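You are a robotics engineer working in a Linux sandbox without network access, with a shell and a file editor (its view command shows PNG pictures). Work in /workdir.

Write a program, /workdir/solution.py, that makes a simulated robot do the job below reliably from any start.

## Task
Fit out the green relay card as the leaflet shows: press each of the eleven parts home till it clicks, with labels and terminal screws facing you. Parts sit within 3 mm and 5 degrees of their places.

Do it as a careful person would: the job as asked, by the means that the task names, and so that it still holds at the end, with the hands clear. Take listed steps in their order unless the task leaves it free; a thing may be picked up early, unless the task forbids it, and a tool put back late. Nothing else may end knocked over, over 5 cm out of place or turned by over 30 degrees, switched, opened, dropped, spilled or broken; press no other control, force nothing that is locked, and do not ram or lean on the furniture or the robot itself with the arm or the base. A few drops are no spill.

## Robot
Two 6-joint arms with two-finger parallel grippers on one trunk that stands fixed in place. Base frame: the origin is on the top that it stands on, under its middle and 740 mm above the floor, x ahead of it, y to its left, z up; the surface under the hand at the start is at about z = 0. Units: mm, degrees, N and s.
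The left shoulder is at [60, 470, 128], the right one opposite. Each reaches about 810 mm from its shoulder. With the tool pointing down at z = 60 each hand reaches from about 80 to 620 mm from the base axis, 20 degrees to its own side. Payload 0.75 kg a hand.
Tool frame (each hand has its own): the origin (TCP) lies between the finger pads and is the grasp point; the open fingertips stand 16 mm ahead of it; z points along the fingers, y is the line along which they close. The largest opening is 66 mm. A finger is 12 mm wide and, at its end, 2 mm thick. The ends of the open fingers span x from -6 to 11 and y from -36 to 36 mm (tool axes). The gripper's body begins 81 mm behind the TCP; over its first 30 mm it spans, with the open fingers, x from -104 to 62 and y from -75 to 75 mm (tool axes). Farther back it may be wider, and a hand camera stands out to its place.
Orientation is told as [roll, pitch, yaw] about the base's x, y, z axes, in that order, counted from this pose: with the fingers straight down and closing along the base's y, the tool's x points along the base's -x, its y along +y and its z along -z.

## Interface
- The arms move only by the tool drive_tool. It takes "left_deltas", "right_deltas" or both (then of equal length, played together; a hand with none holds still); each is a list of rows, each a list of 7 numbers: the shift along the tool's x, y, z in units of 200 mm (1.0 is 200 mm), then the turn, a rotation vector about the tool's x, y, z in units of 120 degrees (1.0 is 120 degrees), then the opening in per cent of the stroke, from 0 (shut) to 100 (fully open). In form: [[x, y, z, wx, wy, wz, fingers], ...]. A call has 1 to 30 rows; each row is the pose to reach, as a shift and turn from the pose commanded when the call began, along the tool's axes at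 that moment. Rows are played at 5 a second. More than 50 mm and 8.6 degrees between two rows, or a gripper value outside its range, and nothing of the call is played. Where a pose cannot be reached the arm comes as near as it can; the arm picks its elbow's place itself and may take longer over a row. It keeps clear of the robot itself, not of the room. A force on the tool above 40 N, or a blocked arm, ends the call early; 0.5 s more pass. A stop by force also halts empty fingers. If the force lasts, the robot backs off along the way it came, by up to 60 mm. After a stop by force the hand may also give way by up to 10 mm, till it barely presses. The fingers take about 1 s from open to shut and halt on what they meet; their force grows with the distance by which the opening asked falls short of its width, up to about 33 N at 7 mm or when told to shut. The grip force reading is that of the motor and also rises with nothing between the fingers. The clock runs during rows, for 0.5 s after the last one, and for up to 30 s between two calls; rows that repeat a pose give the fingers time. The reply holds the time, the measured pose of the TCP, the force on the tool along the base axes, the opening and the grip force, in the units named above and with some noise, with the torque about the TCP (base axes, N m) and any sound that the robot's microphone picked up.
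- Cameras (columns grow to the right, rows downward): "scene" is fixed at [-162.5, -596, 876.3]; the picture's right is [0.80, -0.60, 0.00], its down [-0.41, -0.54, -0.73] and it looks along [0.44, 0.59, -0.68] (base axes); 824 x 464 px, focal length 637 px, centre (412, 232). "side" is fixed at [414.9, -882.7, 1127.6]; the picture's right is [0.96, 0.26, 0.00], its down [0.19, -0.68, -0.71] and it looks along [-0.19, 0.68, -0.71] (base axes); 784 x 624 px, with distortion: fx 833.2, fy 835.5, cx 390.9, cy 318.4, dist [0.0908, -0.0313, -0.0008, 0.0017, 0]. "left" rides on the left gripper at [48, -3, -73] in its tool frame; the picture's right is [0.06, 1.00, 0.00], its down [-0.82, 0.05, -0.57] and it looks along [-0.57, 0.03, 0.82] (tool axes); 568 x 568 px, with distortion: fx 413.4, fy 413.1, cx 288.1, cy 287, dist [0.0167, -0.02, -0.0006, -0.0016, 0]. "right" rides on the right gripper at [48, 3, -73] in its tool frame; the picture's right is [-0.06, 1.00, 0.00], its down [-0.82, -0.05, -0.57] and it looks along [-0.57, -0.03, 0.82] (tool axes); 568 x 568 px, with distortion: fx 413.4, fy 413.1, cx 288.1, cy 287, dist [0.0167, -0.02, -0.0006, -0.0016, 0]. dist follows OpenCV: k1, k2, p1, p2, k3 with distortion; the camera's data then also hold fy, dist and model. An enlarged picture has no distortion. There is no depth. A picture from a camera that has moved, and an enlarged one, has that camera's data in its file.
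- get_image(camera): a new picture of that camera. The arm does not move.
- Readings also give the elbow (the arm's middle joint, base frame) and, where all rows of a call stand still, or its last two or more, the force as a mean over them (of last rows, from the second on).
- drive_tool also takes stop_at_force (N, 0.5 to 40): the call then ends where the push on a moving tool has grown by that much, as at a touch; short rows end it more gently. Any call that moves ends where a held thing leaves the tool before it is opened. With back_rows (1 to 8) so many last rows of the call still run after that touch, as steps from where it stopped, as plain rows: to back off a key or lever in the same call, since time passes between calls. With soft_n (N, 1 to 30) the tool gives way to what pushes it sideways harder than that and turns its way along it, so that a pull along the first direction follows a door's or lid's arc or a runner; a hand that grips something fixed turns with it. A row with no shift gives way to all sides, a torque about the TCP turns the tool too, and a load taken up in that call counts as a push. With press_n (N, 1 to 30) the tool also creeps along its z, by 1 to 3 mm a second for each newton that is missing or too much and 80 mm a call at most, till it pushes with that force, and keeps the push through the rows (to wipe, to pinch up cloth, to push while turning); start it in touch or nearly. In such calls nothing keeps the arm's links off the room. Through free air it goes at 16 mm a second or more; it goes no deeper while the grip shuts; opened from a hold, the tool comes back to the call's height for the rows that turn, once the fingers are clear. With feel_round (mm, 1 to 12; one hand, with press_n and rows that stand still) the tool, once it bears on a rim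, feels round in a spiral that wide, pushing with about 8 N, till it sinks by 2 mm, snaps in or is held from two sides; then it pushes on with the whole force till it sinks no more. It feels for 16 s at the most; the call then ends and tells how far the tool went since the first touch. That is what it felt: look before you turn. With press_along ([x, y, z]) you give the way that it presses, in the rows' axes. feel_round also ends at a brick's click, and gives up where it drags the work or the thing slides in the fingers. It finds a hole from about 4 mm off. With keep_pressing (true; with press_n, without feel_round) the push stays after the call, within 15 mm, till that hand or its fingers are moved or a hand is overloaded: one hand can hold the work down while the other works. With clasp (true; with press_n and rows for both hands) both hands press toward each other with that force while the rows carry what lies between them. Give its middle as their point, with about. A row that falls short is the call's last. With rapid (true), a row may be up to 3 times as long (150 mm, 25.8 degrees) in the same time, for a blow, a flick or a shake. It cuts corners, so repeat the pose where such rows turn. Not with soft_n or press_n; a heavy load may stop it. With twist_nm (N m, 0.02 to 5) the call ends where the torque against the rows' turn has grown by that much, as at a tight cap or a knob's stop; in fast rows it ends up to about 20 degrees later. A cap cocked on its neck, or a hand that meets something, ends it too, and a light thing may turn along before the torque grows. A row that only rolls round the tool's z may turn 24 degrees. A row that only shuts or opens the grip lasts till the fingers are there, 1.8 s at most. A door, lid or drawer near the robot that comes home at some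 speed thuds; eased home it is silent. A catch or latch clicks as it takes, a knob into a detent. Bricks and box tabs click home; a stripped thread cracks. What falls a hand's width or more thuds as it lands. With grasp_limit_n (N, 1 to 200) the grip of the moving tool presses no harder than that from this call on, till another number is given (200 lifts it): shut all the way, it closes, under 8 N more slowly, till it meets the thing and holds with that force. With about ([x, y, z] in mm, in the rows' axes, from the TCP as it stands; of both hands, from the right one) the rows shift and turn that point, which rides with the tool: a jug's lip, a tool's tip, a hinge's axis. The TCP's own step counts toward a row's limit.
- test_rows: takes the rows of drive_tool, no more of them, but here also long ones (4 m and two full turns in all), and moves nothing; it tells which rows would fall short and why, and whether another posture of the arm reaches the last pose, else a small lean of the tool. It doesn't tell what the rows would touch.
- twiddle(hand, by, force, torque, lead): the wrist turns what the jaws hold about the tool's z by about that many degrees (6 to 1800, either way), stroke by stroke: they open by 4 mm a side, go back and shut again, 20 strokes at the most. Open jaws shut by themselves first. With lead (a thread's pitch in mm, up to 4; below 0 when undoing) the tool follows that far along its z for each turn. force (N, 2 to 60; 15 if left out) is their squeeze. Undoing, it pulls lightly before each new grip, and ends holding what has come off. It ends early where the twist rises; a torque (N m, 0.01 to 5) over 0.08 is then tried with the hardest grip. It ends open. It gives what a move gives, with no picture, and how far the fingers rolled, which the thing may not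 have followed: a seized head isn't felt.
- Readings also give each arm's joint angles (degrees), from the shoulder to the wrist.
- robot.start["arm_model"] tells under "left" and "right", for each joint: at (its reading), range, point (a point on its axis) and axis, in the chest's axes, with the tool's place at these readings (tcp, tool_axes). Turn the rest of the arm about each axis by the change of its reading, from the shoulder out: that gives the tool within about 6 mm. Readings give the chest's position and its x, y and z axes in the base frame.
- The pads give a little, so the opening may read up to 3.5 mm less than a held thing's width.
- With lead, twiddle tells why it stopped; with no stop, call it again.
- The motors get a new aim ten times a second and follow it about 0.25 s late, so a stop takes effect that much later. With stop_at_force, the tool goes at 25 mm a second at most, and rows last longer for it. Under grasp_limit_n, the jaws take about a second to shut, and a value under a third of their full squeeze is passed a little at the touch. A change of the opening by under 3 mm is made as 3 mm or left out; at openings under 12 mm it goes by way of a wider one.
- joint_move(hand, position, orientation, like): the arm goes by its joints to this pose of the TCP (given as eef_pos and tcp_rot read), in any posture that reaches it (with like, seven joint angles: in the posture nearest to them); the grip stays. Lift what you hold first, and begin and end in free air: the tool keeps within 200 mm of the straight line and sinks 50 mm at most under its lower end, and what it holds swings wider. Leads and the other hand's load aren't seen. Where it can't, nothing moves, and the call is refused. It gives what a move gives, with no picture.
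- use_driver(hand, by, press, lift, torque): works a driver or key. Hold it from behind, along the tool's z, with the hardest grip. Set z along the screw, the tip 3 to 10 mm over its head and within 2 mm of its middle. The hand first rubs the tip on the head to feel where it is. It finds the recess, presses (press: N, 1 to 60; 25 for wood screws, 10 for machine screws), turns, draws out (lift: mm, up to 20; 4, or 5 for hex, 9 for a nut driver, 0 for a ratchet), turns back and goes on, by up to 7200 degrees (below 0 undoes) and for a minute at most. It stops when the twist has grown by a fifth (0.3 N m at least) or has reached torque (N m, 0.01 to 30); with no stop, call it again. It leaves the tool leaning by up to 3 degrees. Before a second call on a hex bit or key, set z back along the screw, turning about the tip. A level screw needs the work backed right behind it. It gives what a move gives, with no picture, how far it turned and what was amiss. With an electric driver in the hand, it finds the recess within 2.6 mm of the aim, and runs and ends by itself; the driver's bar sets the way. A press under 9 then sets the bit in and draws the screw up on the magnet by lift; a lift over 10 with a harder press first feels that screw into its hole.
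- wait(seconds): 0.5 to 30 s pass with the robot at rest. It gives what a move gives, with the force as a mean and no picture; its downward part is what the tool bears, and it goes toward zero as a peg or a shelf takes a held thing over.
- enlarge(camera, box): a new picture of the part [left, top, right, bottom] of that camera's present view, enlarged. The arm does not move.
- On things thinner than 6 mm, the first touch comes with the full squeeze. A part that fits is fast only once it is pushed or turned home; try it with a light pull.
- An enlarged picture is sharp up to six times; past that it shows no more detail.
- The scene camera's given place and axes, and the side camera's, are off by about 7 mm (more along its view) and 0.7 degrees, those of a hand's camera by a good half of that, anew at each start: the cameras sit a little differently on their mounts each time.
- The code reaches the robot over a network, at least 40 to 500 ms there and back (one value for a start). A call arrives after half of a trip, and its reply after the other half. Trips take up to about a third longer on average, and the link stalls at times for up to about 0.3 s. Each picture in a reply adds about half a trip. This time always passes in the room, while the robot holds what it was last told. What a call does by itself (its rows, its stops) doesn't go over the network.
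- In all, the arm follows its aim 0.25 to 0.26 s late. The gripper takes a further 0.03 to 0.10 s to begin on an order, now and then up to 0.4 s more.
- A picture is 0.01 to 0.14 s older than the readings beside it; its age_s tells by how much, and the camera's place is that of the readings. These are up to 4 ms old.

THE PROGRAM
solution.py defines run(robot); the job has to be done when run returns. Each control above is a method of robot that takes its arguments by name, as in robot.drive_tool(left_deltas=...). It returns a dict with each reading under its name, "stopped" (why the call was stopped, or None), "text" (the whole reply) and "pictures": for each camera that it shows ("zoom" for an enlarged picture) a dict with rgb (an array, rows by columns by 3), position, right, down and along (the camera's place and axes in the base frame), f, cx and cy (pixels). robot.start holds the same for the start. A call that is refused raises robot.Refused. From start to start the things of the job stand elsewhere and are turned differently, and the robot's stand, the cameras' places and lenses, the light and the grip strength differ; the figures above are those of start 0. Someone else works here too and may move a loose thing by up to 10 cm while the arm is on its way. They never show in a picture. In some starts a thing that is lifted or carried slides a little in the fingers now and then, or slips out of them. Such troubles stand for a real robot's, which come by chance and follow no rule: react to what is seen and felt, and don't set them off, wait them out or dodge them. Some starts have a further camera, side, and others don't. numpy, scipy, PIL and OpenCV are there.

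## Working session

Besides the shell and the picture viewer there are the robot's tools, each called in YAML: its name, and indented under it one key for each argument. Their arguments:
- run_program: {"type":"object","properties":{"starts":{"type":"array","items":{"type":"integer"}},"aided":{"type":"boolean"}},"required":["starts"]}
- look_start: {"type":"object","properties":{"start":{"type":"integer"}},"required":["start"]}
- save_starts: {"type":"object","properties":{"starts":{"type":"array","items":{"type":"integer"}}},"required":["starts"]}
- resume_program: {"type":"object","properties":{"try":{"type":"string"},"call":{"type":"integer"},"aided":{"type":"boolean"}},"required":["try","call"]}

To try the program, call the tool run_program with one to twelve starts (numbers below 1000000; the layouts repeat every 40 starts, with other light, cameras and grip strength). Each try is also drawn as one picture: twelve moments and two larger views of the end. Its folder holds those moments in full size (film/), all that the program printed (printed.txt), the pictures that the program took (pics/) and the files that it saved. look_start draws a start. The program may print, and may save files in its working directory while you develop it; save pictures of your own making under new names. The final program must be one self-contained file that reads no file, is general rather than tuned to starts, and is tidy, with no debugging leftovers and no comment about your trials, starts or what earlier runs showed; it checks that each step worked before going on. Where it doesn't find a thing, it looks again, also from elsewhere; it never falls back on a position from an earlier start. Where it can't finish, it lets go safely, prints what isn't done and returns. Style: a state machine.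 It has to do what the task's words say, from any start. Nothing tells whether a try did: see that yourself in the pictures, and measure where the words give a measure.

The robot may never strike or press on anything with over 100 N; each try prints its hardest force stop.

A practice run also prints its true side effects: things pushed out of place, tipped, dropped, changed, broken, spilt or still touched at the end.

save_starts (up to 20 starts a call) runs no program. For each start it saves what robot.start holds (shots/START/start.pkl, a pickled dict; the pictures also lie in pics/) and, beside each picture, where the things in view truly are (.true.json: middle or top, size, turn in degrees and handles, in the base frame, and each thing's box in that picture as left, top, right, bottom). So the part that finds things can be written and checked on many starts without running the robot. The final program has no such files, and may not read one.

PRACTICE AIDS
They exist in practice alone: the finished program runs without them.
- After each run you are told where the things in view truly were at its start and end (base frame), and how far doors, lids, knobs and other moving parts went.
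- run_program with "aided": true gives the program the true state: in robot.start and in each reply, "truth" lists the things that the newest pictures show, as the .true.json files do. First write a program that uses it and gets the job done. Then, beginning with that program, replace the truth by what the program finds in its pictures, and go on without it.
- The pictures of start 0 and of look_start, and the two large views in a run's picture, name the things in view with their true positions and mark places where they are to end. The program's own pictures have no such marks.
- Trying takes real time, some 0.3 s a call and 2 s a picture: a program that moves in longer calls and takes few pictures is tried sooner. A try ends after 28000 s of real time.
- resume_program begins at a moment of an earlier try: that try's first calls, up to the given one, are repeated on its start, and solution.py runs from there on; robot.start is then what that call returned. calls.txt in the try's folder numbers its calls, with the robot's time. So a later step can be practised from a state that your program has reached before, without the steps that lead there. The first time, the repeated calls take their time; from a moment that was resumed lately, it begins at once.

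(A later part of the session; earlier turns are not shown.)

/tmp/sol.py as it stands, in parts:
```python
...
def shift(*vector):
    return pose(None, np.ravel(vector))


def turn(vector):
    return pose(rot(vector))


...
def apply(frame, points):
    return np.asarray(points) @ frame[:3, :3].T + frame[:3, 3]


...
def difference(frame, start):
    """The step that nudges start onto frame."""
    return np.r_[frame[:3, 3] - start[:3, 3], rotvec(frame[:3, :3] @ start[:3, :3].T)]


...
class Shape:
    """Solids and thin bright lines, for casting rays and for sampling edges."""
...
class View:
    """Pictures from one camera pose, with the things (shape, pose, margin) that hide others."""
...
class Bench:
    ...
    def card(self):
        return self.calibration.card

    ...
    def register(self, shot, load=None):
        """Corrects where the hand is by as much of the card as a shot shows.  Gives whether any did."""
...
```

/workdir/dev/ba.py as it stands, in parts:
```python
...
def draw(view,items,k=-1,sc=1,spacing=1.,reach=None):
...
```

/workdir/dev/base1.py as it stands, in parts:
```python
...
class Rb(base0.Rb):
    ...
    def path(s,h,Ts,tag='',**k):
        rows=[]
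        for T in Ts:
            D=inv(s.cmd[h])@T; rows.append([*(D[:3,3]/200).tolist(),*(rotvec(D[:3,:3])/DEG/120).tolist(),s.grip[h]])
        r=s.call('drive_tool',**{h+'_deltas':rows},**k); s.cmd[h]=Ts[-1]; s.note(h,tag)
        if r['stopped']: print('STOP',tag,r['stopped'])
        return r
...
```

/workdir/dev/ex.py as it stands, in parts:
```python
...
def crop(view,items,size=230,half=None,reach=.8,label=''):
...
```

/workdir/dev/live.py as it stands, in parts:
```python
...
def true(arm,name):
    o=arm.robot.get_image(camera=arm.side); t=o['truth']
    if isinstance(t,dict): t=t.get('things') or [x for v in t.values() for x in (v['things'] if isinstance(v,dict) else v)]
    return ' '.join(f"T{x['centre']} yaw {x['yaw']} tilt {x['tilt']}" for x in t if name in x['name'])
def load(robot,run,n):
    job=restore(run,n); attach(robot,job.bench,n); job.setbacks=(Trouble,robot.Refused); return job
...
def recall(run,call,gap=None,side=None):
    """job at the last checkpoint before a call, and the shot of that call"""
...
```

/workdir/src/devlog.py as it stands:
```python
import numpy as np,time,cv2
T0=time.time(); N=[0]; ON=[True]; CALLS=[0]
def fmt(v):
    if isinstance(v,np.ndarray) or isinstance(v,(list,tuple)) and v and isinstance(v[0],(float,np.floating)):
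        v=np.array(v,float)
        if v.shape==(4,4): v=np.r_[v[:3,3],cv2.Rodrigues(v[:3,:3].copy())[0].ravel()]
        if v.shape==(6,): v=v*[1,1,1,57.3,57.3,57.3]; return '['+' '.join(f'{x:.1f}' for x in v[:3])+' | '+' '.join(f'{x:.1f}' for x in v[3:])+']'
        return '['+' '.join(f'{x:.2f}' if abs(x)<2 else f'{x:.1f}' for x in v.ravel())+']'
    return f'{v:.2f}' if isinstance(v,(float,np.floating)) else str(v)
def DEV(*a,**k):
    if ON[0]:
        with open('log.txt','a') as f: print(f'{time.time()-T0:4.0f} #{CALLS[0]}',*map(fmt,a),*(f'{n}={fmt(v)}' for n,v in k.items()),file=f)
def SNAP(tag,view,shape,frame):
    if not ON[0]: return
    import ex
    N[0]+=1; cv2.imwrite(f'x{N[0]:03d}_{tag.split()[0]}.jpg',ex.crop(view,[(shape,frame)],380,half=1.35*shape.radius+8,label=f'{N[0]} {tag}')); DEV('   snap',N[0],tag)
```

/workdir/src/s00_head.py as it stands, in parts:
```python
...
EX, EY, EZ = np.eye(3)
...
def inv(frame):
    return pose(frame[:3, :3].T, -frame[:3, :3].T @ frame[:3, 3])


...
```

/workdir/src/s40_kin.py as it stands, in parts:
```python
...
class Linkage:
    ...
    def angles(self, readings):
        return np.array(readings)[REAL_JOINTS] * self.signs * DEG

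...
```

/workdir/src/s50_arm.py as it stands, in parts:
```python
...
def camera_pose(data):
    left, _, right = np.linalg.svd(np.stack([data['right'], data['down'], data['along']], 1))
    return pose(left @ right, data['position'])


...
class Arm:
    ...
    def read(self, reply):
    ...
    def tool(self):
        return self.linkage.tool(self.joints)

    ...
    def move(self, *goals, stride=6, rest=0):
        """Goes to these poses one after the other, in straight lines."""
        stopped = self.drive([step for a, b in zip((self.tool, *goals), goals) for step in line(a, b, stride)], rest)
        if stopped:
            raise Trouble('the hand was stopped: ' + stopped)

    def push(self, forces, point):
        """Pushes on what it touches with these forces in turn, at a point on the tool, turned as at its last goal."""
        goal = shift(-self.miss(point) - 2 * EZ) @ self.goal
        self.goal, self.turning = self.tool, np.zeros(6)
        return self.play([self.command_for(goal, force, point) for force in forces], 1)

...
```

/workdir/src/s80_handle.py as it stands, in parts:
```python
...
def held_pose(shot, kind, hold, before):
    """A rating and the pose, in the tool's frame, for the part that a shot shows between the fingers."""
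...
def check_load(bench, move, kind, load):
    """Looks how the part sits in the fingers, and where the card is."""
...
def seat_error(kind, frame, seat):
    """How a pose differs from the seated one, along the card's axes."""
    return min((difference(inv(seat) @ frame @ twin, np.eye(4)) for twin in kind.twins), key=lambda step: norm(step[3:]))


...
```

```bash
cd /workdir/dev; awk '{n=substr($2,2)+0} n>=325 && n<=372' ../runs/030_start66/log.txt | grep -v "==" | sed -E 's/^ *[0-9]+ //' | cut -c1-130 | head -50; cat ex.py | head -80
```

```text
#325 register q=0.00 support=0.00 tool=[-0.0 0.0 0.0 | -0.0 0.0 -0.0]
#325 inspect grey terminal block [0.86 0.62 0.57 0.56] [318.2 -207.2 0.2 | -0.8 -0.2 34.2] moved=[2.2 0.03]
#325    snap 41 inspect 0.86
#325 move right 0.62 True [0.0 -1.1 34.0 | 127.3 127.3 0.0] 44.48 [195.5 3.6 18.7 | 0.0 0.0 -90.0]
#328 pregrasp 0.86 [0.3 0.2 -0.7 | 0.3 0.4 -0.1]
#328    snap 42 pregrasp 0.86
#330    line up [-0.04 0.77 0.04] force=[0.50 0.50 1.20]
#331 down [0.19 0.81 0.35] further=0 force=[-0.40 0.60 0.30]
#332 shut 29.40 33.40 [0.72 0.12 0.93] width=30.48
#333 lifted 29.40 33.40
#337 register q=0.85 support=414.39 tool=[-0.9 -0.1 -0.1 | -0.1 -0.0 0.0]
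#337 in hand 0.88 4 first=0.88 slip=[-0.9 -0.1 -0.4 | 0.0 0.2 -0.1] gap=29.40
#337    snap 43 held 0.88
#338    line up [0.06 -0.48 -0.14] force=[-0.40 -0.30 0.90]
#339 enter [-0.9 -1.9 7.0 | -0.2 0.2 0.2] force=[-0.40 -1.20 5.1]
#340 rocked [-0.3 -2.9 2.1 | 0.1 -0.5 0.1] force=[-1.20 -1.50 1.80] gap=29.40
#341 rocked [-0.3 -3.0 1.8 | -0.0 0.3 0.1] force=[0.20 0.60 -2.4] gap=29.40
#343 register q=0.83 support=452.31 tool=[-0.1 0.0 0.2 | -0.0 -0.0 0.0]
#343 in hand 0.86 4 first=0.86 slip=[-0.0 0.0 0.1 | -0.2 0.0 -0.1] gap=29.40
#343    snap 44 held 0.86
#344    line up [-0.28 -1.06 1.17] force=[-0.40 0.90 1.70]
#345    line up [-0.85 -0.11 0.96] force=[1.20 4.6 -1.10]
#346 enter [-1.3 -1.9 7.5 | -0.2 0.3 0.1] force=[-1.10 -1.10 7.1]
#347 rocked [-0.4 -3.0 2.3 | 0.1 -0.7 0.2] force=[1.00 -2.1 0.60] gap=29.40
#348 rocked [-0.1 -3.0 1.2 | -0.0 0.3 -0.0] force=[1.90 5.8 1.50] gap=29.40
#350 register q=0.83 support=446.65 tool=[0.0 0.1 0.1 | -0.0 0.0 0.0]
#350 in hand 0.88 4 first=0.88 slip=[-0.0 0.1 0.0 | -0.2 0.0 -0.0] gap=29.40
#350    snap 45 held 0.88
#351    line up [-0.54 -1.08 -1.10] force=[-0.80 1.30 0.70]
#352    line up [1.27 1.08 0.82] force=[-0.10 -0.90 0.80]
#353    line up [0.60 0.79 -0.18] force=[-1.40 -4.4 -0.20]
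#354 enter [-2.9 -1.7 8.1 | 0.1 0.2 0.2] force=[-0.20 -0.40 11.4]
#355 rocked [-5.9 -4.1 8.1 | -0.0 0.2 0.5] force=[-0.40 1.70 9.2] gap=29.40
#357 register q=0.84 support=509.99 tool=[0.0 0.1 -0.1 | 0.0 -0.1 0.0]
#357 in hand 0.88 4 first=0.88 slip=[-0.1 -0.1 -0.0 | 0.2 -0.3 -0.1] gap=29.40
#357    snap 46 held 0.88
#358    line up [-0.93 1.19 -1.98] force=[1.40 6.0 -0.10]
#359    line up [0.92 1.28 -0.56] force=[-1.00 -4.4 -0.30]
#360    line up [0.19 0.96 -0.07] force=[-1.70 -4.0 -0.90]
#361 enter [-0.1 -1.8 7.4 | -0.1 0.0 0.2] force=[-0.50 0.50 7.8]
#362 rocked [-0.1 -3.0 1.5 | 0.2 -0.1 0.2] force=[0.70 0.90 2.1] gap=29.40
#363 rocked [-0.3 -3.0 1.0 | -0.1 0.2 0.1] force=[-0.30 0.70 7.1] gap=29.40
#365 register q=0.84 support=460.41 tool=[-0.1 -0.1 0.2 | 0.0 0.1 -0.0]
#365 in hand 0.87 4 first=0.87 slip=[-0.0 0.0 0.0 | -0.1 0.1 0.1] gap=29.40
#365    snap 47 held 0.87
#366    line up [-1.13 0.64 0.14] force=[0.70 0.20 1.00]
#367    line up [-0.15 0.88 1.43] force=[-0.70 -2.0 -0.10]
#368 enter [-0.7 -2.6 3.8 | 0.1 0.1 0.2] force=[0.20 0.20 1.00]
#369 rocked [-0.7 -3.0 1.1 | -0.0 -0.2 0.0] force=[-0.20 -3.5 7.6] gap=29.40
#370 rocked [-0.2 -3.1 1.2 | 0.2 0.2 0.2] force=[1.50 4.7 4.8] gap=29.40
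import sys; sys.path[:0]=['/workdir/src','/workdir/dev']
from s80_handle import *
import devlog
import pickle,time,ba
np.set_printoptions(precision=2,suppress=True,linewidth=200)
U=np.array([1,1,1,1/DEG,1/DEG,1/DEG])
def aimat(arm,P,dist,yaw,pitch=0,roll=0,ray=(-.45,0,.89)):
    R=tool_axes(yaw*DEG,pitch*DEG)@rot(EX*roll*DEG); return pose(R,np.array(P,float)-R@(arm.mount[:3,3]+np.array(ray)*dist))
def calibrate(robot):
    a=Arm(robot,'left'); cal=Calibration([a]); C=pose(rot(-EZ*np.pi/2),(252,70,0))
    for k,(d,y,p,r) in enumerate(((300,-80,0,0),(230,-170,10,0),(200,10,15,0),(170,-60,20,10),(230,-70,-15,-10))):
        a.jump(aimat(a,(250,80,16),d,y,p,r)); a.drive([],1); s=a.look()
        if k==0: cal.find_mount(a,s); a.placed(s)
        f=fit_shape([s],CARD,C if cal.card is None else cal.card,[20,16,12,8,4,2,1,1],2,belief(30,.1))
        if f.quality<.65: f=fit_shape([s],CARD,f.frame,[12,8,6,4,2,1,1],2,belief(30,.1))
        if f.quality<.65: print('bad',f.quality); continue
        cal.add(s,f); print('cal',round(f.quality,2),a.offsets/DEG,difference(a.mount,a.told_mount)*U,cal.card[:3,3])
    print(np.array(cal.misses)*U)
    return a,cal
N=[0]
def snap(s,items,tag):
    N[0]+=1; cv2.imwrite(f'x{N[0]:03d}_{tag}.png',ba.draw(s,items,reach=.7))
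def settle(a,goal,tol=.6,n=6,off=np.eye(4),gain=.8,ztol=1.2):
    for i in range(n):
        e=difference(goal@off,a.tool@off); print('  settle',e*U,a.force)
        if norm(e[:2])<tol and abs(e[2])<ztol: return True
        a.trim=a.trim+e*([gain]*3+[.3]*3); a.move(goal)
def locate(a,shape,xy,bases,yaw=-60,pitch=15):
    P=np.r_[xy,10]; a.jump(aimat(a,P,210,yaw,pitch)); a.drive([],1)
    s=a.look(P+grid_points((-40,-40,-10),(40,40,40),100)); best=[]
    w=Window(s,s.pictures[0],P+[0,0,8],70,.7)
    for B in bases:
        for y in range(0,360,8):
            F=turn(EZ*y*DEG)@B; c=apply(F,shape.corners); F=shift(np.r_[xy,0]-np.r_[apply(F,shape.middle)[:2],c[:,2].min()])@F
            best.append(w.match(shape,F,16))
    best.sort(key=lambda b:-b[0])
    f=max((fit_shape([s],shape,F,[3,2,1.5,1,.7],1,belief((5,5,.7),(.03,.03,.2))) for _,F in best[:4]),key=lambda f:f.quality)
    print('located',best[0][0],f.quality,f.frame[:3,3]); snap(s,[(shape,f.frame)],'loc'); return f.frame
def inhand(a,shape,G,tag,cal=None):
    s=a.look(apply(a.tool@G,shape.corners),40)
    f=fit_shape([s],shape,s.tool@G,[3,2,1.5,1,.7,.5],.7,belief(3,.1)); G2=inv(s.tool)@f.frame
    print(tag,'q',round(f.quality,2),'slip',difference(G2,G)*U,'sd',np.sqrt(np.diag(np.linalg.inv(f.information)))*U,'gap',a.gap,a.squeeze)
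    if cal: print('   in card',difference(inv(cal.card)@f.frame,np.eye(4))*U)
    snap(s,[(shape,f.frame)],tag); return G2
def keep(name,**k):
    a=k['a']; r=a.robot; a.robot=None; pickle.dump(k,open('/workdir/dev/'+name+'.pkl','wb')); a.robot=r
def back(robot,name):
    k=pickle.load(open('/workdir/dev/'+name+'.pkl','rb')); k['a'].robot=robot; k['a'].read(robot.start); return k
def sound(a):
    t=[l for l in a.heard.split('\n') if not l.startswith(('left_','right_','time_s','chest','left joints allow','right joints allow')) and l]; a.heard=''; return t
def loadshot(a,f,gap):
    import json
    d=json.load(open(f.replace('.png','.json'))); d['rgb']=cv2.imread(f)[:,:,::-1].copy()
    return a.placed(Shot(None,[Picture(d)],arm=a,joints=a.linkage.solve(camera_pose(d)@inv(a.told_mount)),gap=gap))
def survey(start):
    import glob
    import s70_bench; s70_bench.Thing=Thing
    b,shots=pickle.load(open(sorted(glob.glob(f'/workdir/runs/*_start{start}/survey.pkl'))[-1],'rb'))
    for s in shots:
        s.arm.placed(s)
        if not hasattr(s.arm,'balance'): s.arm.balance=colour_balance(s,b.card)
        s.pictures[0].set_balance(s.arm.balance)
    return b,shots
def truth(start):
    import glob,json
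    T={}
    for f in glob.glob(f'/workdir/shots/{start%40}/pics/*.true.json'):
        for t in json.load(open(f))['things']: T[t['name'],tuple(t['centre'])]=t
    return list(T.values())
def crop(view,items,size=230,half=None,reach=.8,label=''):
    pic=view.pictures[0]; shape,F=items[0]; c=apply(inv(view.camera)@F,shape.middle); r=pic.f*(half or 1.5*shape.radius)/c[2]; at=pic.pixels(c); sc=size/2/r
    im=cv2.warpAffine(pic.rgb[:,:,::-1],np.array([[sc,0,size/2-sc*at[0]],[0,sc,size/2-sc*at[1]]]),(size,size),flags=cv2.INTER_CUBIC)
    for shape,frame in items:
        o=view.outline(shape,frame,shape.radius/12 if shape.radius<50 else 2)
        if not len(o.points): continue
        uv=(pic.pixels(apply(inv(view.camera)@frame,o.points))-at)*sc+size/2
        pl,m,g=find_edges(view,frame,o,reach); e=dot(pl,apply(frame,o.points)-view.camera[:3,3]); ok=(m>.2)&(np.abs(e)<np.hypot(.3,.7*g))
        for q,good in zip(uv,ok): cv2.circle(im,(int(q[0]*16),int(q[1]*16)),12,(0,255,255) if good else (255,0,255),-1,cv2.LINE_AA,4)
    cv2.putText(im,label,(2,12),0,.42,(0,0,0),3); cv2.putText(im,label,(2,12),0,.42,(255,255,255),1)
    return im
```

```bash
cd /workdir/dev; cat t_held.py; cat > t_b.py <<'E'
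from live import *
import sys
devlog.ON[0]=False
ims=[]
for run,call in [('030_start66',350),('030_start41',360)]:
    calls=[int(l.split()[0]) for l in open(f'/workdir/runs/{run}/calls.txt') if 'enlarge' in l]
    call=max(c for c in calls if c<=call)
    job,shot=recall(run,call)
    b=job.bench; load=job.load
    b.register(shot,load)
    r,f=held_pose(shot,job.part.kind,job.move.hold,load.frame)
    print(call,r,difference(f,np.eye(4))*U, 'cam',shot.camera[:3,3], 'mount',difference(shot.arm.mount,shot.arm.told_mount)*U, shot.arm.offsets/DEG)
    im=ba.draw(shot,[(CARD,b.card),(load.shape,shot.tool@f)],reach=.7)
    ims.append(cv2.resize(im,(800,800)))
cv2.imwrite('/workdir/v/a.png',np.hstack(ims))
E
python t_b.py
```

```text
from live import *
import s80_handle
devlog.ON[0]=False
pat=sys.argv[1]; ims=[]; n=0; good=[]
for d in sorted(sum((glob.glob(f'/workdir/runs/{r}*') for r in sys.argv[2:]),[])):
    run=d.split('/')[-1]; first=False
    for l in open(d+'/log.txt'):
        m=re.search(r'== \w+ (.*)',l)
        if m: name=m[1]; first=True
        m=re.search(r'#(\d+) in hand',l)
        if m and first and re.search(pat,name):
            first=False; c=int(m[1])
            try: job,s=recall(run,c)
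            except Exception: continue
            s.gap+=1.2; s.arm.placed(s)
            if job.move.seats: job.bench.register(s,job.load)
            out=[]; s80_handle.DEV=lambda *a,**k:out.append(k['first'])
            k=job.part.kind; r,f=held_pose(s,k,job.move.hold,job.load.frame); dd,an=k.gap(f,job.load.frame); n+=1
            if dd>2.5 or an>4*DEG or r<.55: ims.append(crop(View(s.camera,s.pictures),[(k.shape,s.tool@f)],300,half=1.2*k.shape.radius+3,label=f'{run[9:]} #{c} {r:.2f} ({out[0]:.2f}) {dd:.1f}mm {an/DEG:.0f}d'))
            else: good.append(r)
print(n,len(ims),np.percentile(good,[0,10,50,90])); ba.sheet(ims[:35],7,sc=.9)
350 0.8398836278984098 [   0.75    0.01   33.37 -127.4  -126.97    0.64] cam [243.    -5.22 141.05] mount [ 1.76  4.87  1.05  0.5  -0.39  0.24] [-0.44  0.15 -0.11  0.21 -0.28 -4.79]
360 0.8887736750030238 [   1.74   -0.12   34.64 -179.45   -0.28   -0.23] cam [180.58 -33.99 136.31] mount [-4.17  1.27  8.54 -0.01 -0.35 -0.03] [-1.89 -0.24  0.33  5.4   1.47 -0.78]
```

View /workdir/v/a.png

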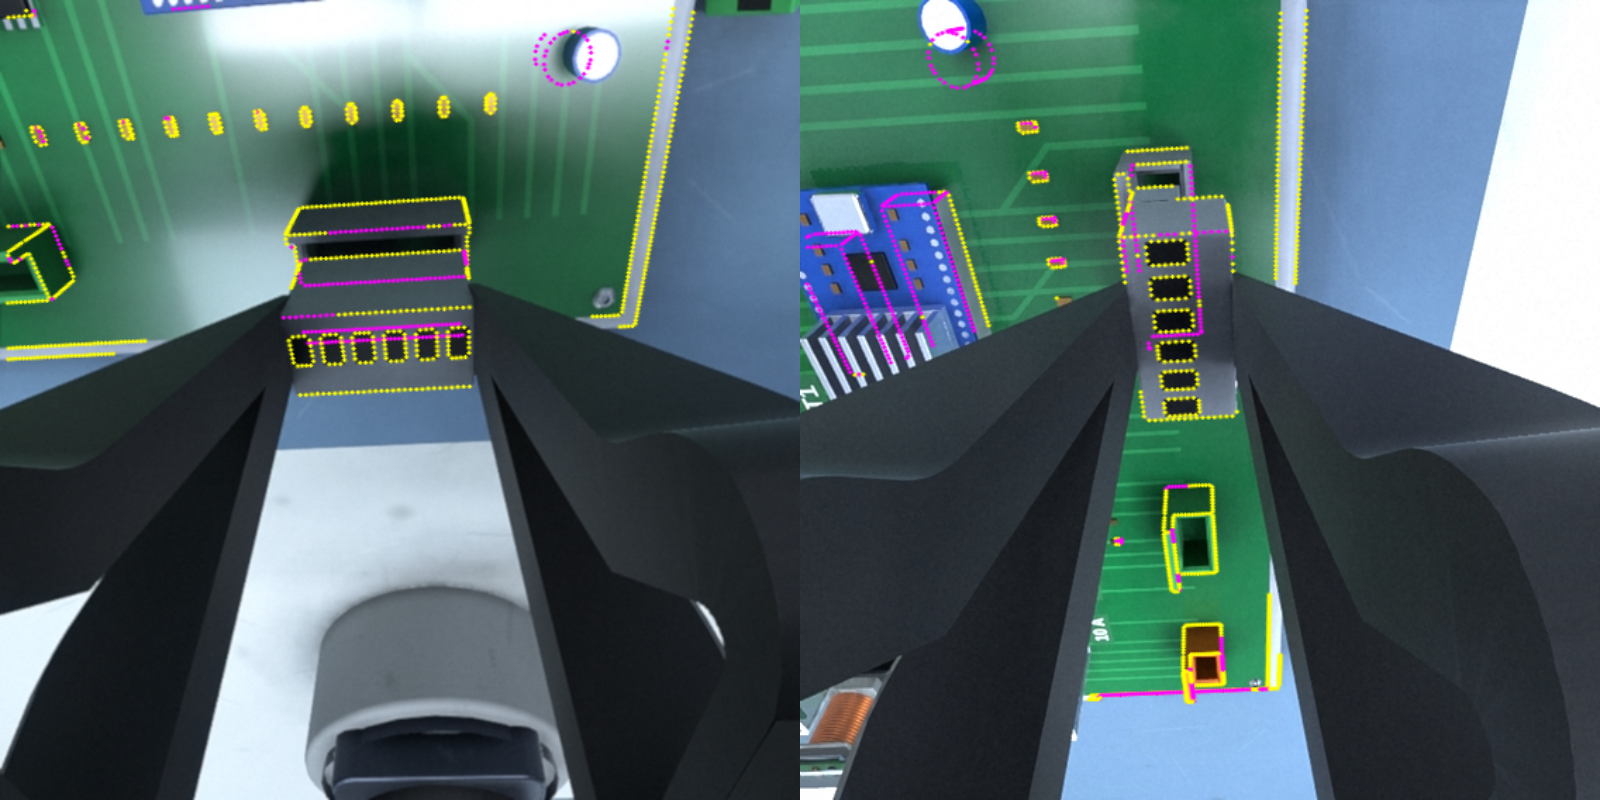

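```bash
cd /workdir; ls runs/030_start66/ck3[23]* ; cat > solution.py <<'E'
import sys; sys.path.insert(0,'/workdir/dev')
import live
from live import *
def run(robot):
    job=live.load(robot,'030_start66',336)
    b,a,mv,load,k=job.bench,job.arm,job.move,job.load,job.part.kind
    def rep(tag):
        print(tag,'est',apply(a.tool@load.frame,k.shape.middle),'err',seat_error(k,a.tool@load.frame,mv.target)[:3],'F',a.force,true(a,'grey terminal'))
    print(job.state,'seat middle',apply(mv.target,k.shape.middle),b.card[:3,3],true(a,'card'))
    check_load(b,mv,k,load); rep('looked')
    g=mv.target@inv(load.frame)
    for d in ((0,0,18),(6,0,18),(0,0,18),(-6,0,18),(0,0,18),(0,6,18),(0,0,18),(0,-6,18),(0,0,18),(0,0,30),(-2.5,0,11.3)):
        a.move(shift(d)@g,rest=1); rep(str(d))
    a.move(shift(-.4,0,10.3)@g,shift(-.4,0,4.3)@g,stride=2); rep('enter')
    for f in ((2,0,-3),(-2,0,-3),(0,3,-3),(0,-3,-3),(2,0,-3),(-2,0,-3),(0,0,-3)):
        a.push([f],load.frame[:3,3]); rep(str(f))
E
```

```text
runs/030_start66/ck320.pkl
runs/030_start66/ck325.pkl
runs/030_start66/ck333.pkl
runs/030_start66/ck336.pkl
```

resume_program:
  try: "030_start66"
  call: 336
  aided: true

```text
start 66: the program ran to its end; ended at 614 s after 41 calls; force stops 0; side effects: w terminal grey is still touched; picture: runs/031_start66/film.png
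truly, at the start (base frame, mm): plug-in relay middle [368.0, 91.0, 21.0], turned -33.0 degrees; plug-in relay middle [212.0, 299.0, 21.0], turned -84.0 degrees; plug-in relay middle [157.0, 262.0, 21.0], turned 61.0 degrees; timer module middle [336.0, 252.0, 24.0], turned 34.0 degrees; processor module middle [282.0, 407.0, 11.0], turned 4.0 degrees; orange terminal block middle [463.0, -223.0, 12.0], turned -150.0 degrees; green terminal block middle [243.0, -68.0, 12.0], turned -165.0 degrees; grey terminal block middle [315.0, -206.0, 12.0], turned 34.0 degrees; red fuse middle [207.0, -249.0, 3.0], turned -4.0 degrees; beige fuse middle [69.0, -76.0, 3.0], turned -47.0 degrees; fuse cover middle [391.0, -47.0, 16.0], turned -18.0 degrees; leaflet middle [544.0, 135.0, 133.0], turned -90.0 degrees; parts holder middle [310.0, -135.0, 7.0], turned -90.0 degrees; scrap tray middle [280.0, -365.0, 15.0], turned -90.0 degrees
truly, at the end (base frame, mm): plug-in relay middle [310.0, -17.0, 41.0], turned -90.0 degrees; plug-in relay middle [310.0, 157.0, 41.0], turned -90.0 degrees; plug-in relay middle [310.0, 99.0, 41.0], turned -90.0 degrees; timer module middle [310.0, 41.0, 44.0], turned -90.0 degrees; processor module middle [252.0, 15.0, 27.0], turned -90.0 degrees; orange terminal block middle [463.0, -223.0, 12.0], turned -150.0 degrees; green terminal block middle [243.0, -68.0, 12.0], turned -165.0 degrees; grey terminal block middle [190.0, 5.0, 32.0], turned -90.0 degrees; red fuse middle [252.0, 145.0, 31.0], turned 91.0 degrees; beige fuse middle [252.0, 119.0, 31.0], turned 91.0 degrees; fuse cover middle [252.0, 132.0, 32.0], turned 90.0 degrees; parts holder middle [310.0, -135.0, 7.0], turned -90.0 degrees; leaflet middle [544.0, 135.0, 133.0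], turned -90.0 degrees; scrap tray middle [280.0, -365.0, 15.0], turned -90.0 degrees
State.ENTER seat middle [195.51   3.63  30.8 ] [261.03  68.64   0.01] 
looked est [192.52   2.75  46.24] err [ 0.91 -2.96 15.44] F [-1.  -0.4  0.2] T[189.0, 4.0, 46.0] yaw -90.0 tilt 0
(0, 0, 18) est [196.63   3.22  48.63] err [ 0.44  1.16 17.83] F [-0.7 -4.8 -0.3] T[193.0, 4.0, 49.0] yaw -90.0 tilt 0
(6, 0, 18) est [201.35   3.6   48.43] err [ 0.07  5.87 17.64] F [-0.9 -5.  -1.4] T[198.0, 5.0, 49.0] yaw -90.0 tilt 0
(0, 0, 18) est [193.17   5.39  48.94] err [-1.75 -2.35 18.14] F [ 1.5  5.9 -0.4] T[190.0, 7.0, 49.0] yaw -90.0 tilt 0
(-6, 0, 18) est [188.75   4.97  49.73] err [-1.31 -6.77 18.93] F [2.3 5.  0.1] T[185.0, 6.0, 50.0] yaw -90.0 tilt 0
(0, 0, 18) est [197.02   4.37  49.53] err [-0.8   1.53 18.74] F [-0.6 -0.5  0.7] T[194.0, 5.0, 49.0] yaw -90.0 tilt 1
(0, 6, 18) est [195.89   9.75  46.91] err [-6.12  0.38 16.12] F [-1.4 -5.6  0.2] T[192.0, 11.0, 47.0] yaw -90.0 tilt 0
(0, 0, 18) est [196.41   3.77  49.25] err [-0.2   0.92 18.45] F [ 2.   6.  -1.2] T[193.0, 5.0, 49.0] yaw -90.0 tilt 1
(0, -6, 18) est [195.59  -1.12  49.35] err [ 4.69  0.1  18.56] F [ 2.2  5.5 -0.1] T[192.0, 0.0, 50.0] yaw -90.0 tilt 1
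(0, 0, 18) est [195.79   3.23  48.63] err [ 0.42  0.3  17.83] F [-1.  -5.  -0.6] T[193.0, 4.0, 49.0] yaw -90.0 tilt 0
(0, 0, 30) est [196.27   4.28  62.33] err [-0.65  0.75 31.54] F [-0.2  1.7 -2.1] T[193.0, 6.0, 63.0] yaw -90.0 tilt 0
(-2.5, 0, 11.3) est [193.31   4.24  41.54] err [-0.64 -2.18 10.74] F [0.4 0.8 1. ] T[190.0, 5.0, 42.0] yaw -90.0 tilt 1
enter est [193.16   4.59  37.63] err [-0.99 -2.34  6.83] F [-1.5 -1.3 12.7] T[190.0, 6.0, 38.0] yaw -90.0 tilt 0
(2, 0, -3) est [193.17   4.6   37.63] err [-0.99 -2.34  6.83] F [-4.2 -6.6  8.2] T[190.0, 6.0, 38.0] yaw -90.0 tilt 0
(-2, 0, -3) est [193.07   4.46  37.63] err [-0.82 -2.38  6.83] F [ 1.6 -1.9  6.4] T[189.0, 5.0, 36.0] yaw -90.0 tilt 0
(0, 3, -3) est [192.52   4.31  32.02] err [-0.59 -2.96  1.23] F [-0.4 -6.   2.2] T[189.0, 5.0, 32.0] yaw -90.0 tilt 0
(0, -3, -3) est [192.85   3.96  31.93] err [-0.33 -2.73  1.13] F [ 1.4 12.6 -1.1] T[189.0, 5.0, 32.0] yaw -90.0 tilt 0
(2, 0, -3) est [193.13   4.06  31.82] err [-0.44 -2.41  1.02] F [-3.9 -2.   8.2] T[190.0, 5.0, 32.0] yaw -90.0 tilt 0
(-2, 0, -3) est [193.05   4.47  31.63] err [-0.89 -2.41  0.84] F [ 1.8  1.  13.2] T[190.0, 5.0, 32.0] yaw -90.0 tilt 1
(0, 0, -3) est [192.92   4.57  31.83] err [-1.   -2.57  1.03] F [-1.9 -6.1  6.9] T[190.0, 5.0, 32.0] yaw -90.0 tilt 1
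```

```bash
cd /workdir/dev; cat > t_b.py <<'E'
from live import *
import sys
devlog.ON[0]=False
ims=[]
for run,call in [('030_start66',337),('030_start41',360)]:
    calls=[int(l.split()[0]) for l in open(f'/workdir/runs/{run}/calls.txt') if 'enlarge' in l]
    call=max(c for c in calls if c<=call)
    job,shot=recall(run,call)
    b=job.bench; load=job.load
    b.register(shot,load)
    r,f=held_pose(shot,job.part.kind,job.move.hold,load.frame)
    print(call,r,seat_error(job.part.kind,shot.tool@f,job.seat)*U,'card',difference(b.card,np.eye(4))*U,'seat in card',difference(inv(b.card)@job.seat,np.eye(4))*U)
    v=View(shot.camera,shot.pictures)
    ims.append(crop(v,[(load.shape,shot.tool@f),(CARD,b.card)],700,half=32))
    ims.append(crop(v,[(Shape([box(0,0,1,1,12,13,'black')]),shot.tool@f)],700,half=32))
cv2.imwrite('/workdir/v/a.png',np.vstack([np.hstack(ims[:2]),np.hstack(ims[2:])]))
E
python t_b.py
```

```text
337 0.8461261398288868 [ 1.52 -0.42 15.21  0.26 -0.22  0.27] card [261.03  68.64   0.01   0.     0.   -89.99] seat in card [ 65.  -65.5  18.7   0.    0.    0. ]
360 0.8887736750030238 [ 1.24 -0.77 18.9   0.04  0.57  0.08] card [250.45  74.45  -0.     0.    -0.   -89.55] seat in card [ 65.  -65.5  18.7   0.    0.    0. ]
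```

View /workdir/v/a.png

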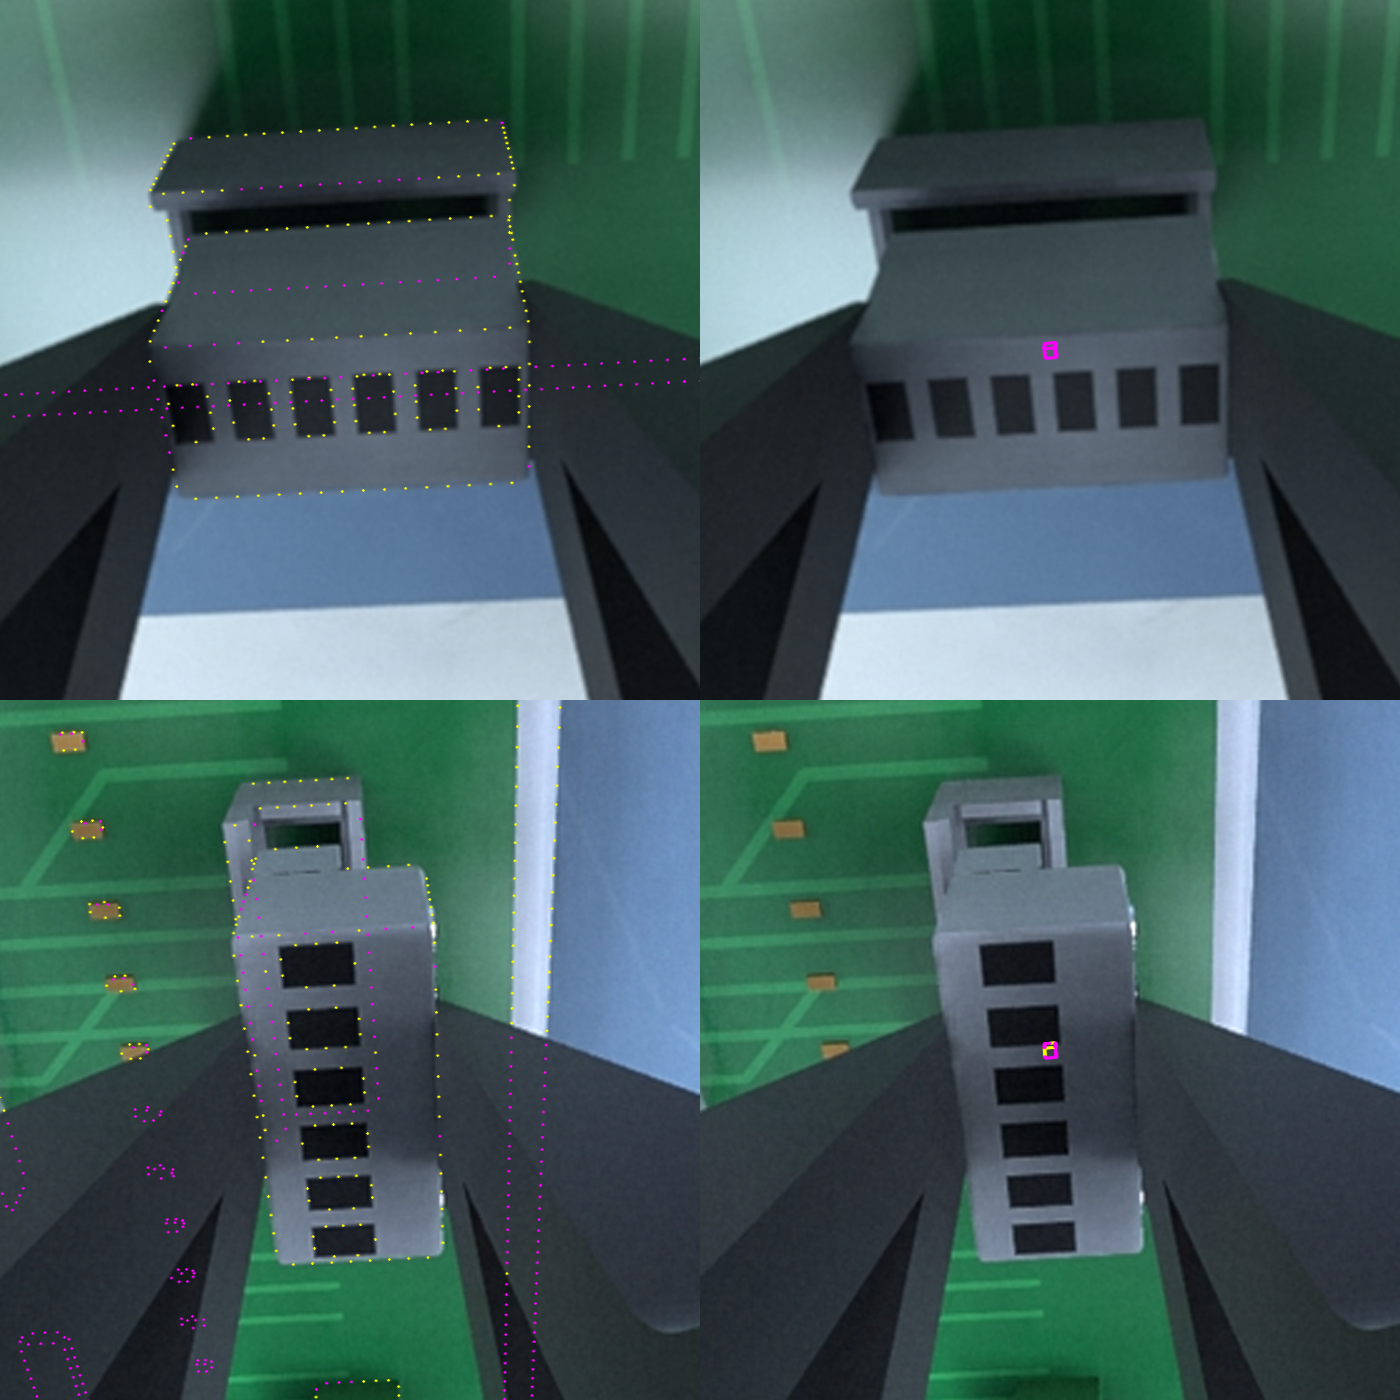

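```bash
cd /workdir; cat src/s40_kin.py; cat > solution.py <<'E'
import sys; sys.path.insert(0,'/workdir/dev')
import live
from live import *
def run(robot):
    job=live.load(robot,'030_start66',336)
    b,a,mv,load,k=job.bench,job.arm,job.move,job.load,job.part.kind
    for i in range(2):
        r=a.robot.wait(seconds=.5); a.read(r)
        print(r['right_eef_pos'],r['right_tcp_rot'],r['right_joint angles'])
        j=a.linkage.angles(r['right_joint angles'])
        print('raw joints vs reading',difference(a.linkage.tool(j),a.reading)*U)
        print('read joints vs reading',difference(a.linkage.tool(a.read_joints),a.reading)*U)
        for d in (a.robot.get_image(camera='right')['pictures']['right'],a.robot.enlarge(camera='right',box=[100,100,400,400])['pictures']['zoom']):
            print({x:y for x,y in d.items() if x!='rgb'})
            print('cam vs reading',difference(camera_pose(d)@inv(a.told_mount),a.reading)*U,'mount now',difference(inv(a.reading)@camera_pose(d),np.eye(4))*U,'told',difference(a.told_mount,np.eye(4))*U)
        a.move(shift(0,0,30)@a.tool@turn(EZ*.5))
E
```

```text
from s00_head import *


# ---------------------------------------------------------------- kinematics

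FINGERS_DOWN = np.diag([-1.0, 1.0, -1.0])
REAL_JOINTS = [0, 1, 3, 4, 5, 6]
JOINT_AXES = (2, 1, 1, 2, 1, 2)


def spin(axis, angles):
    """Rotation matrices about a coordinate axis, for an array of angles."""
    a, b = (axis + 1) % 3, (axis + 2) % 3
    result = np.zeros(np.shape(angles) + (3, 3))
    result[..., axis, axis] = 1
    result[..., a, a] = result[..., b, b] = np.cos(angles)
    result[..., b, a] = np.sin(angles)
    result[..., a, b] = -result[..., b, a]
    return result


def tool_axes(yaw, pitch=0.0):
    """The tool pointing down, tipped back by pitch, its camera facing the way yaw."""
    return rot(EZ * yaw) @ rot(EY * pitch) @ FINGERS_DOWN


class Linkage:
    """The geometry of one arm.  Joint angles count alike for both arms."""

    def __init__(self, model, chest):
        points, axes = np.array(model['point']), np.array(model['axis'])
        self.signs = np.array([axes[0, 2], 1, 1, axes[0, 2], 1, axes[0, 2]])
        self.limits = np.sort(np.array(model['range'])[REAL_JOINTS] * self.signs[:, None], 1) * DEG
        self.shoulder = points[1] + chest
        angles = self.angles(model['at'])
        upper = (spin(2, angles[0]) @ spin(1, angles[1])).T @ (points[3] - points[1])
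        self.upper, self.upper_lean = norm(upper), np.arctan2(upper[0], upper[2])
        self.forearm, self.hand = norm(points[5] - points[3]), norm(model['tcp'] - points[5])
        self.links = np.array([0 * EZ, upper * (1, 0, 1), self.forearm * EZ, 0 * EZ, 0 * EZ, self.hand * EZ])

    def angles(self, readings):
        return np.array(readings)[REAL_JOINTS] * self.signs * DEG

    def chain(self, joints):
        """The tool's pose, and a point and the direction of each joint's axis."""
        axes, origin, points, directions = np.eye(3), self.shoulder, [], []
        for axis, angle, link in zip(JOINT_AXES, joints, self.links):
            points.append(origin)
            directions.append(axes[:, axis])
            axes = axes @ spin(axis, angle)
            origin = origin + axes @ link
        return pose(axes, origin), np.array(points), np.array(directions)

    def tool(self, joints):
        return self.chain(joints)[0]

    def jacobian(self, joints, point=None):
        """Motion of a point on the tool (the TCP if none), and the tool's turn, for each joint."""
        tool, points, directions = self.chain(joints)
        return np.c_[np.cross(directions, (tool[:3, 3] if point is None else point) - points), directions].T

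    def solve(self, tools):
        """Joint angles for tool poses, with the wrist bent down; NaN where out of reach."""
        wrist = tools[..., :3, 3] - self.hand * tools[..., :3, 2] - self.shoulder
        span = norm(wrist)
        cosine = (span ** 2 - self.upper ** 2 - self.forearm ** 2) / (2 * self.upper * self.forearm)
        bend = np.arccos(np.where(np.abs(cosine) < 1, cosine, np.nan))
        waist = np.arctan2(wrist[..., 1], wrist[..., 0])
        lift = (np.arctan2(norm(wrist[..., :2]), wrist[..., 2]) - self.upper_lean
                - np.arctan2(self.forearm * np.sin(bend), self.upper + self.forearm * cosine))
        elbow = bend + self.upper_lean
        hand = np.swapaxes(spin(2, waist) @ spin(1, lift + elbow), -1, -2) @ tools[..., :3, :3]
        return np.stack([waist, lift, elbow, np.arctan2(hand[..., 1, 2], hand[..., 0, 2]),
                         np.arccos(np.clip(hand[..., 2, 2], -1, 1)), np.arctan2(hand[..., 2, 1], -hand[..., 2, 0])], -1)
```

resume_program:
  try: "030_start66"
  call: 336

```text
start 66: the program ran to its end; ended at 595 s after 8 calls; force stops 0; side effects: w terminal grey is still touched; picture: runs/032_start66/film.png
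truly, at the start (base frame, mm): plug-in relay middle [368.0, 91.0, 21.0], turned -33.0 degrees; plug-in relay middle [212.0, 299.0, 21.0], turned -84.0 degrees; plug-in relay middle [157.0, 262.0, 21.0], turned 61.0 degrees; timer module middle [336.0, 252.0, 24.0], turned 34.0 degrees; processor module middle [282.0, 407.0, 11.0], turned 4.0 degrees; orange terminal block middle [463.0, -223.0, 12.0], turned -150.0 degrees; green terminal block middle [243.0, -68.0, 12.0], turned -165.0 degrees; grey terminal block middle [315.0, -206.0, 12.0], turned 34.0 degrees; red fuse middle [207.0, -249.0, 3.0], turned -4.0 degrees; beige fuse middle [69.0, -76.0, 3.0], turned -47.0 degrees; fuse cover middle [391.0, -47.0, 16.0], turned -18.0 degrees; leaflet middle [544.0, 135.0, 133.0], turned -90.0 degrees; parts holder middle [310.0, -135.0, 7.0], turned -90.0 degrees; scrap tray middle [280.0, -365.0, 15.0], turned -90.0 degrees
truly, at the end (base frame, mm): plug-in relay middle [310.0, -17.0, 41.0], turned -90.0 degrees; plug-in relay middle [310.0, 157.0, 41.0], turned -90.0 degrees; plug-in relay middle [310.0, 99.0, 41.0], turned -90.0 degrees; timer module middle [310.0, 41.0, 44.0], turned -90.0 degrees; processor module middle [252.0, 15.0, 27.0], turned -90.0 degrees; orange terminal block middle [463.0, -223.0, 12.0], turned -150.0 degrees; green terminal block middle [243.0, -68.0, 12.0], turned -165.0 degrees; grey terminal block middle [189.0, 3.0, 111.0], turned -147.0 degrees; red fuse middle [252.0, 145.0, 31.0], turned 91.0 degrees; beige fuse middle [252.0, 119.0, 31.0], turned 91.0 degrees; fuse cover middle [252.0, 132.0, 32.0], turned 90.0 degrees; parts holder middle [310.0, -135.0, 7.0], turned -90.0 degrees; leaflet middle [544.0, 135.0, 133.0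], turned -90.0 degrees; scrap tray middle [280.0, -365.0, 15.0], turned -90.0 degrees
[189.4, 2.3, 68.0] [0.4, -0.1, 175.9] [74.7, 30.7, 0.0, 76.3, 0.0, 73.4, -101.3]
raw joints vs reading [-0.04  0.09  0.2   0.01 -0.02  0.1 ]
read joints vs reading [ 0.    0.    0.   -0.01  0.    0.02]
{'position': array([238.3,  -3.5, 140.7]), 'right': array([-0.13, -0.99,  0.01]), 'down': array([-0.81,  0.11,  0.58]), 'along': array([-0.57,  0.07, -0.82]), 'f': 413.4, 'cx': 288.1, 'cy': 287.0, 'fy': 413.1, 'dist': array([ 0.02, -0.02, -0.  , -0.  ,  0.  ]), 'model': 'radial', 'age_s': 0.02}
cam vs reading [ 2.56 -0.41 -0.22 -0.18 -0.02  0.02] mount now [ 49.06   2.8  -72.77 -26.94 -28.46  90.31] told [ 46.52   2.81 -72.95 -26.83 -28.63  90.27]
{'position': array([238.3,  -3.5, 140.7]), 'right': array([-0.13, -0.99,  0.01]), 'down': array([-0.81,  0.11,  0.58]), 'along': array([-0.57,  0.07, -0.82]), 'f': 783.7, 'cx': 355.2, 'cy': 353.6, 'age_s': 0.03}
cam vs reading [ 2.56 -0.42 -0.22 -0.19 -0.02  0.02] mount now [ 49.06   2.8  -72.77 -26.95 -28.46  90.31] told [ 46.52   2.81 -72.95 -26.83 -28.63  90.27]
[189.7, 1.8, 99.6] [0.4, 0.2, 147.4] [74.6, 28.9, 0.0, 73.2, -0.1, 78.3, -72.8]
raw joints vs reading [ 0.6  -0.51 -0.27  0.03 -0.04  0.02]
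read joints vs reading [ 0.   -0.04 -0.02  0.06 -0.01  0.02]
{'position': array([230. , -26. , 172.4]), 'right': array([-0.59, -0.81,  0.01]), 'down': array([-0.66,  0.49,  0.57]), 'along': array([-0.47,  0.33, -0.82]), 'f': 413.4, 'cx': 288.1, 'cy': 287.0, 'fy': 413.1, 'dist': array([ 0.02, -0.02, -0.  , -0.  ,  0.  ]), 'model': 'radial', 'age_s': 0.024}
cam vs reading [ 2.51 -1.07 -0.35 -0.09  0.03  0.04] mount now [ 49.18   2.21 -72.62 -26.88 -28.53  90.26] told [ 46.52   2.81 -72.95 -26.83 -28.63  90.27]
{'position': array([230. , -26. , 172.5]), 'right': array([-0.59, -0.81,  0.01]), 'down': array([-0.66,  0.49,  0.57]), 'along': array([-0.47,  0.33, -0.82]), 'f': 783.7, 'cx': 355.2, 'cy': 353.6, 'age_s': 0.038}
cam vs reading [ 2.51 -1.05 -0.25 -0.07  0.02  0.04] mount now [ 49.18   2.22 -72.72 -26.88 -28.54  90.26] told [ 46.52   2.81 -72.95 -26.83 -28.63  90.27]
```

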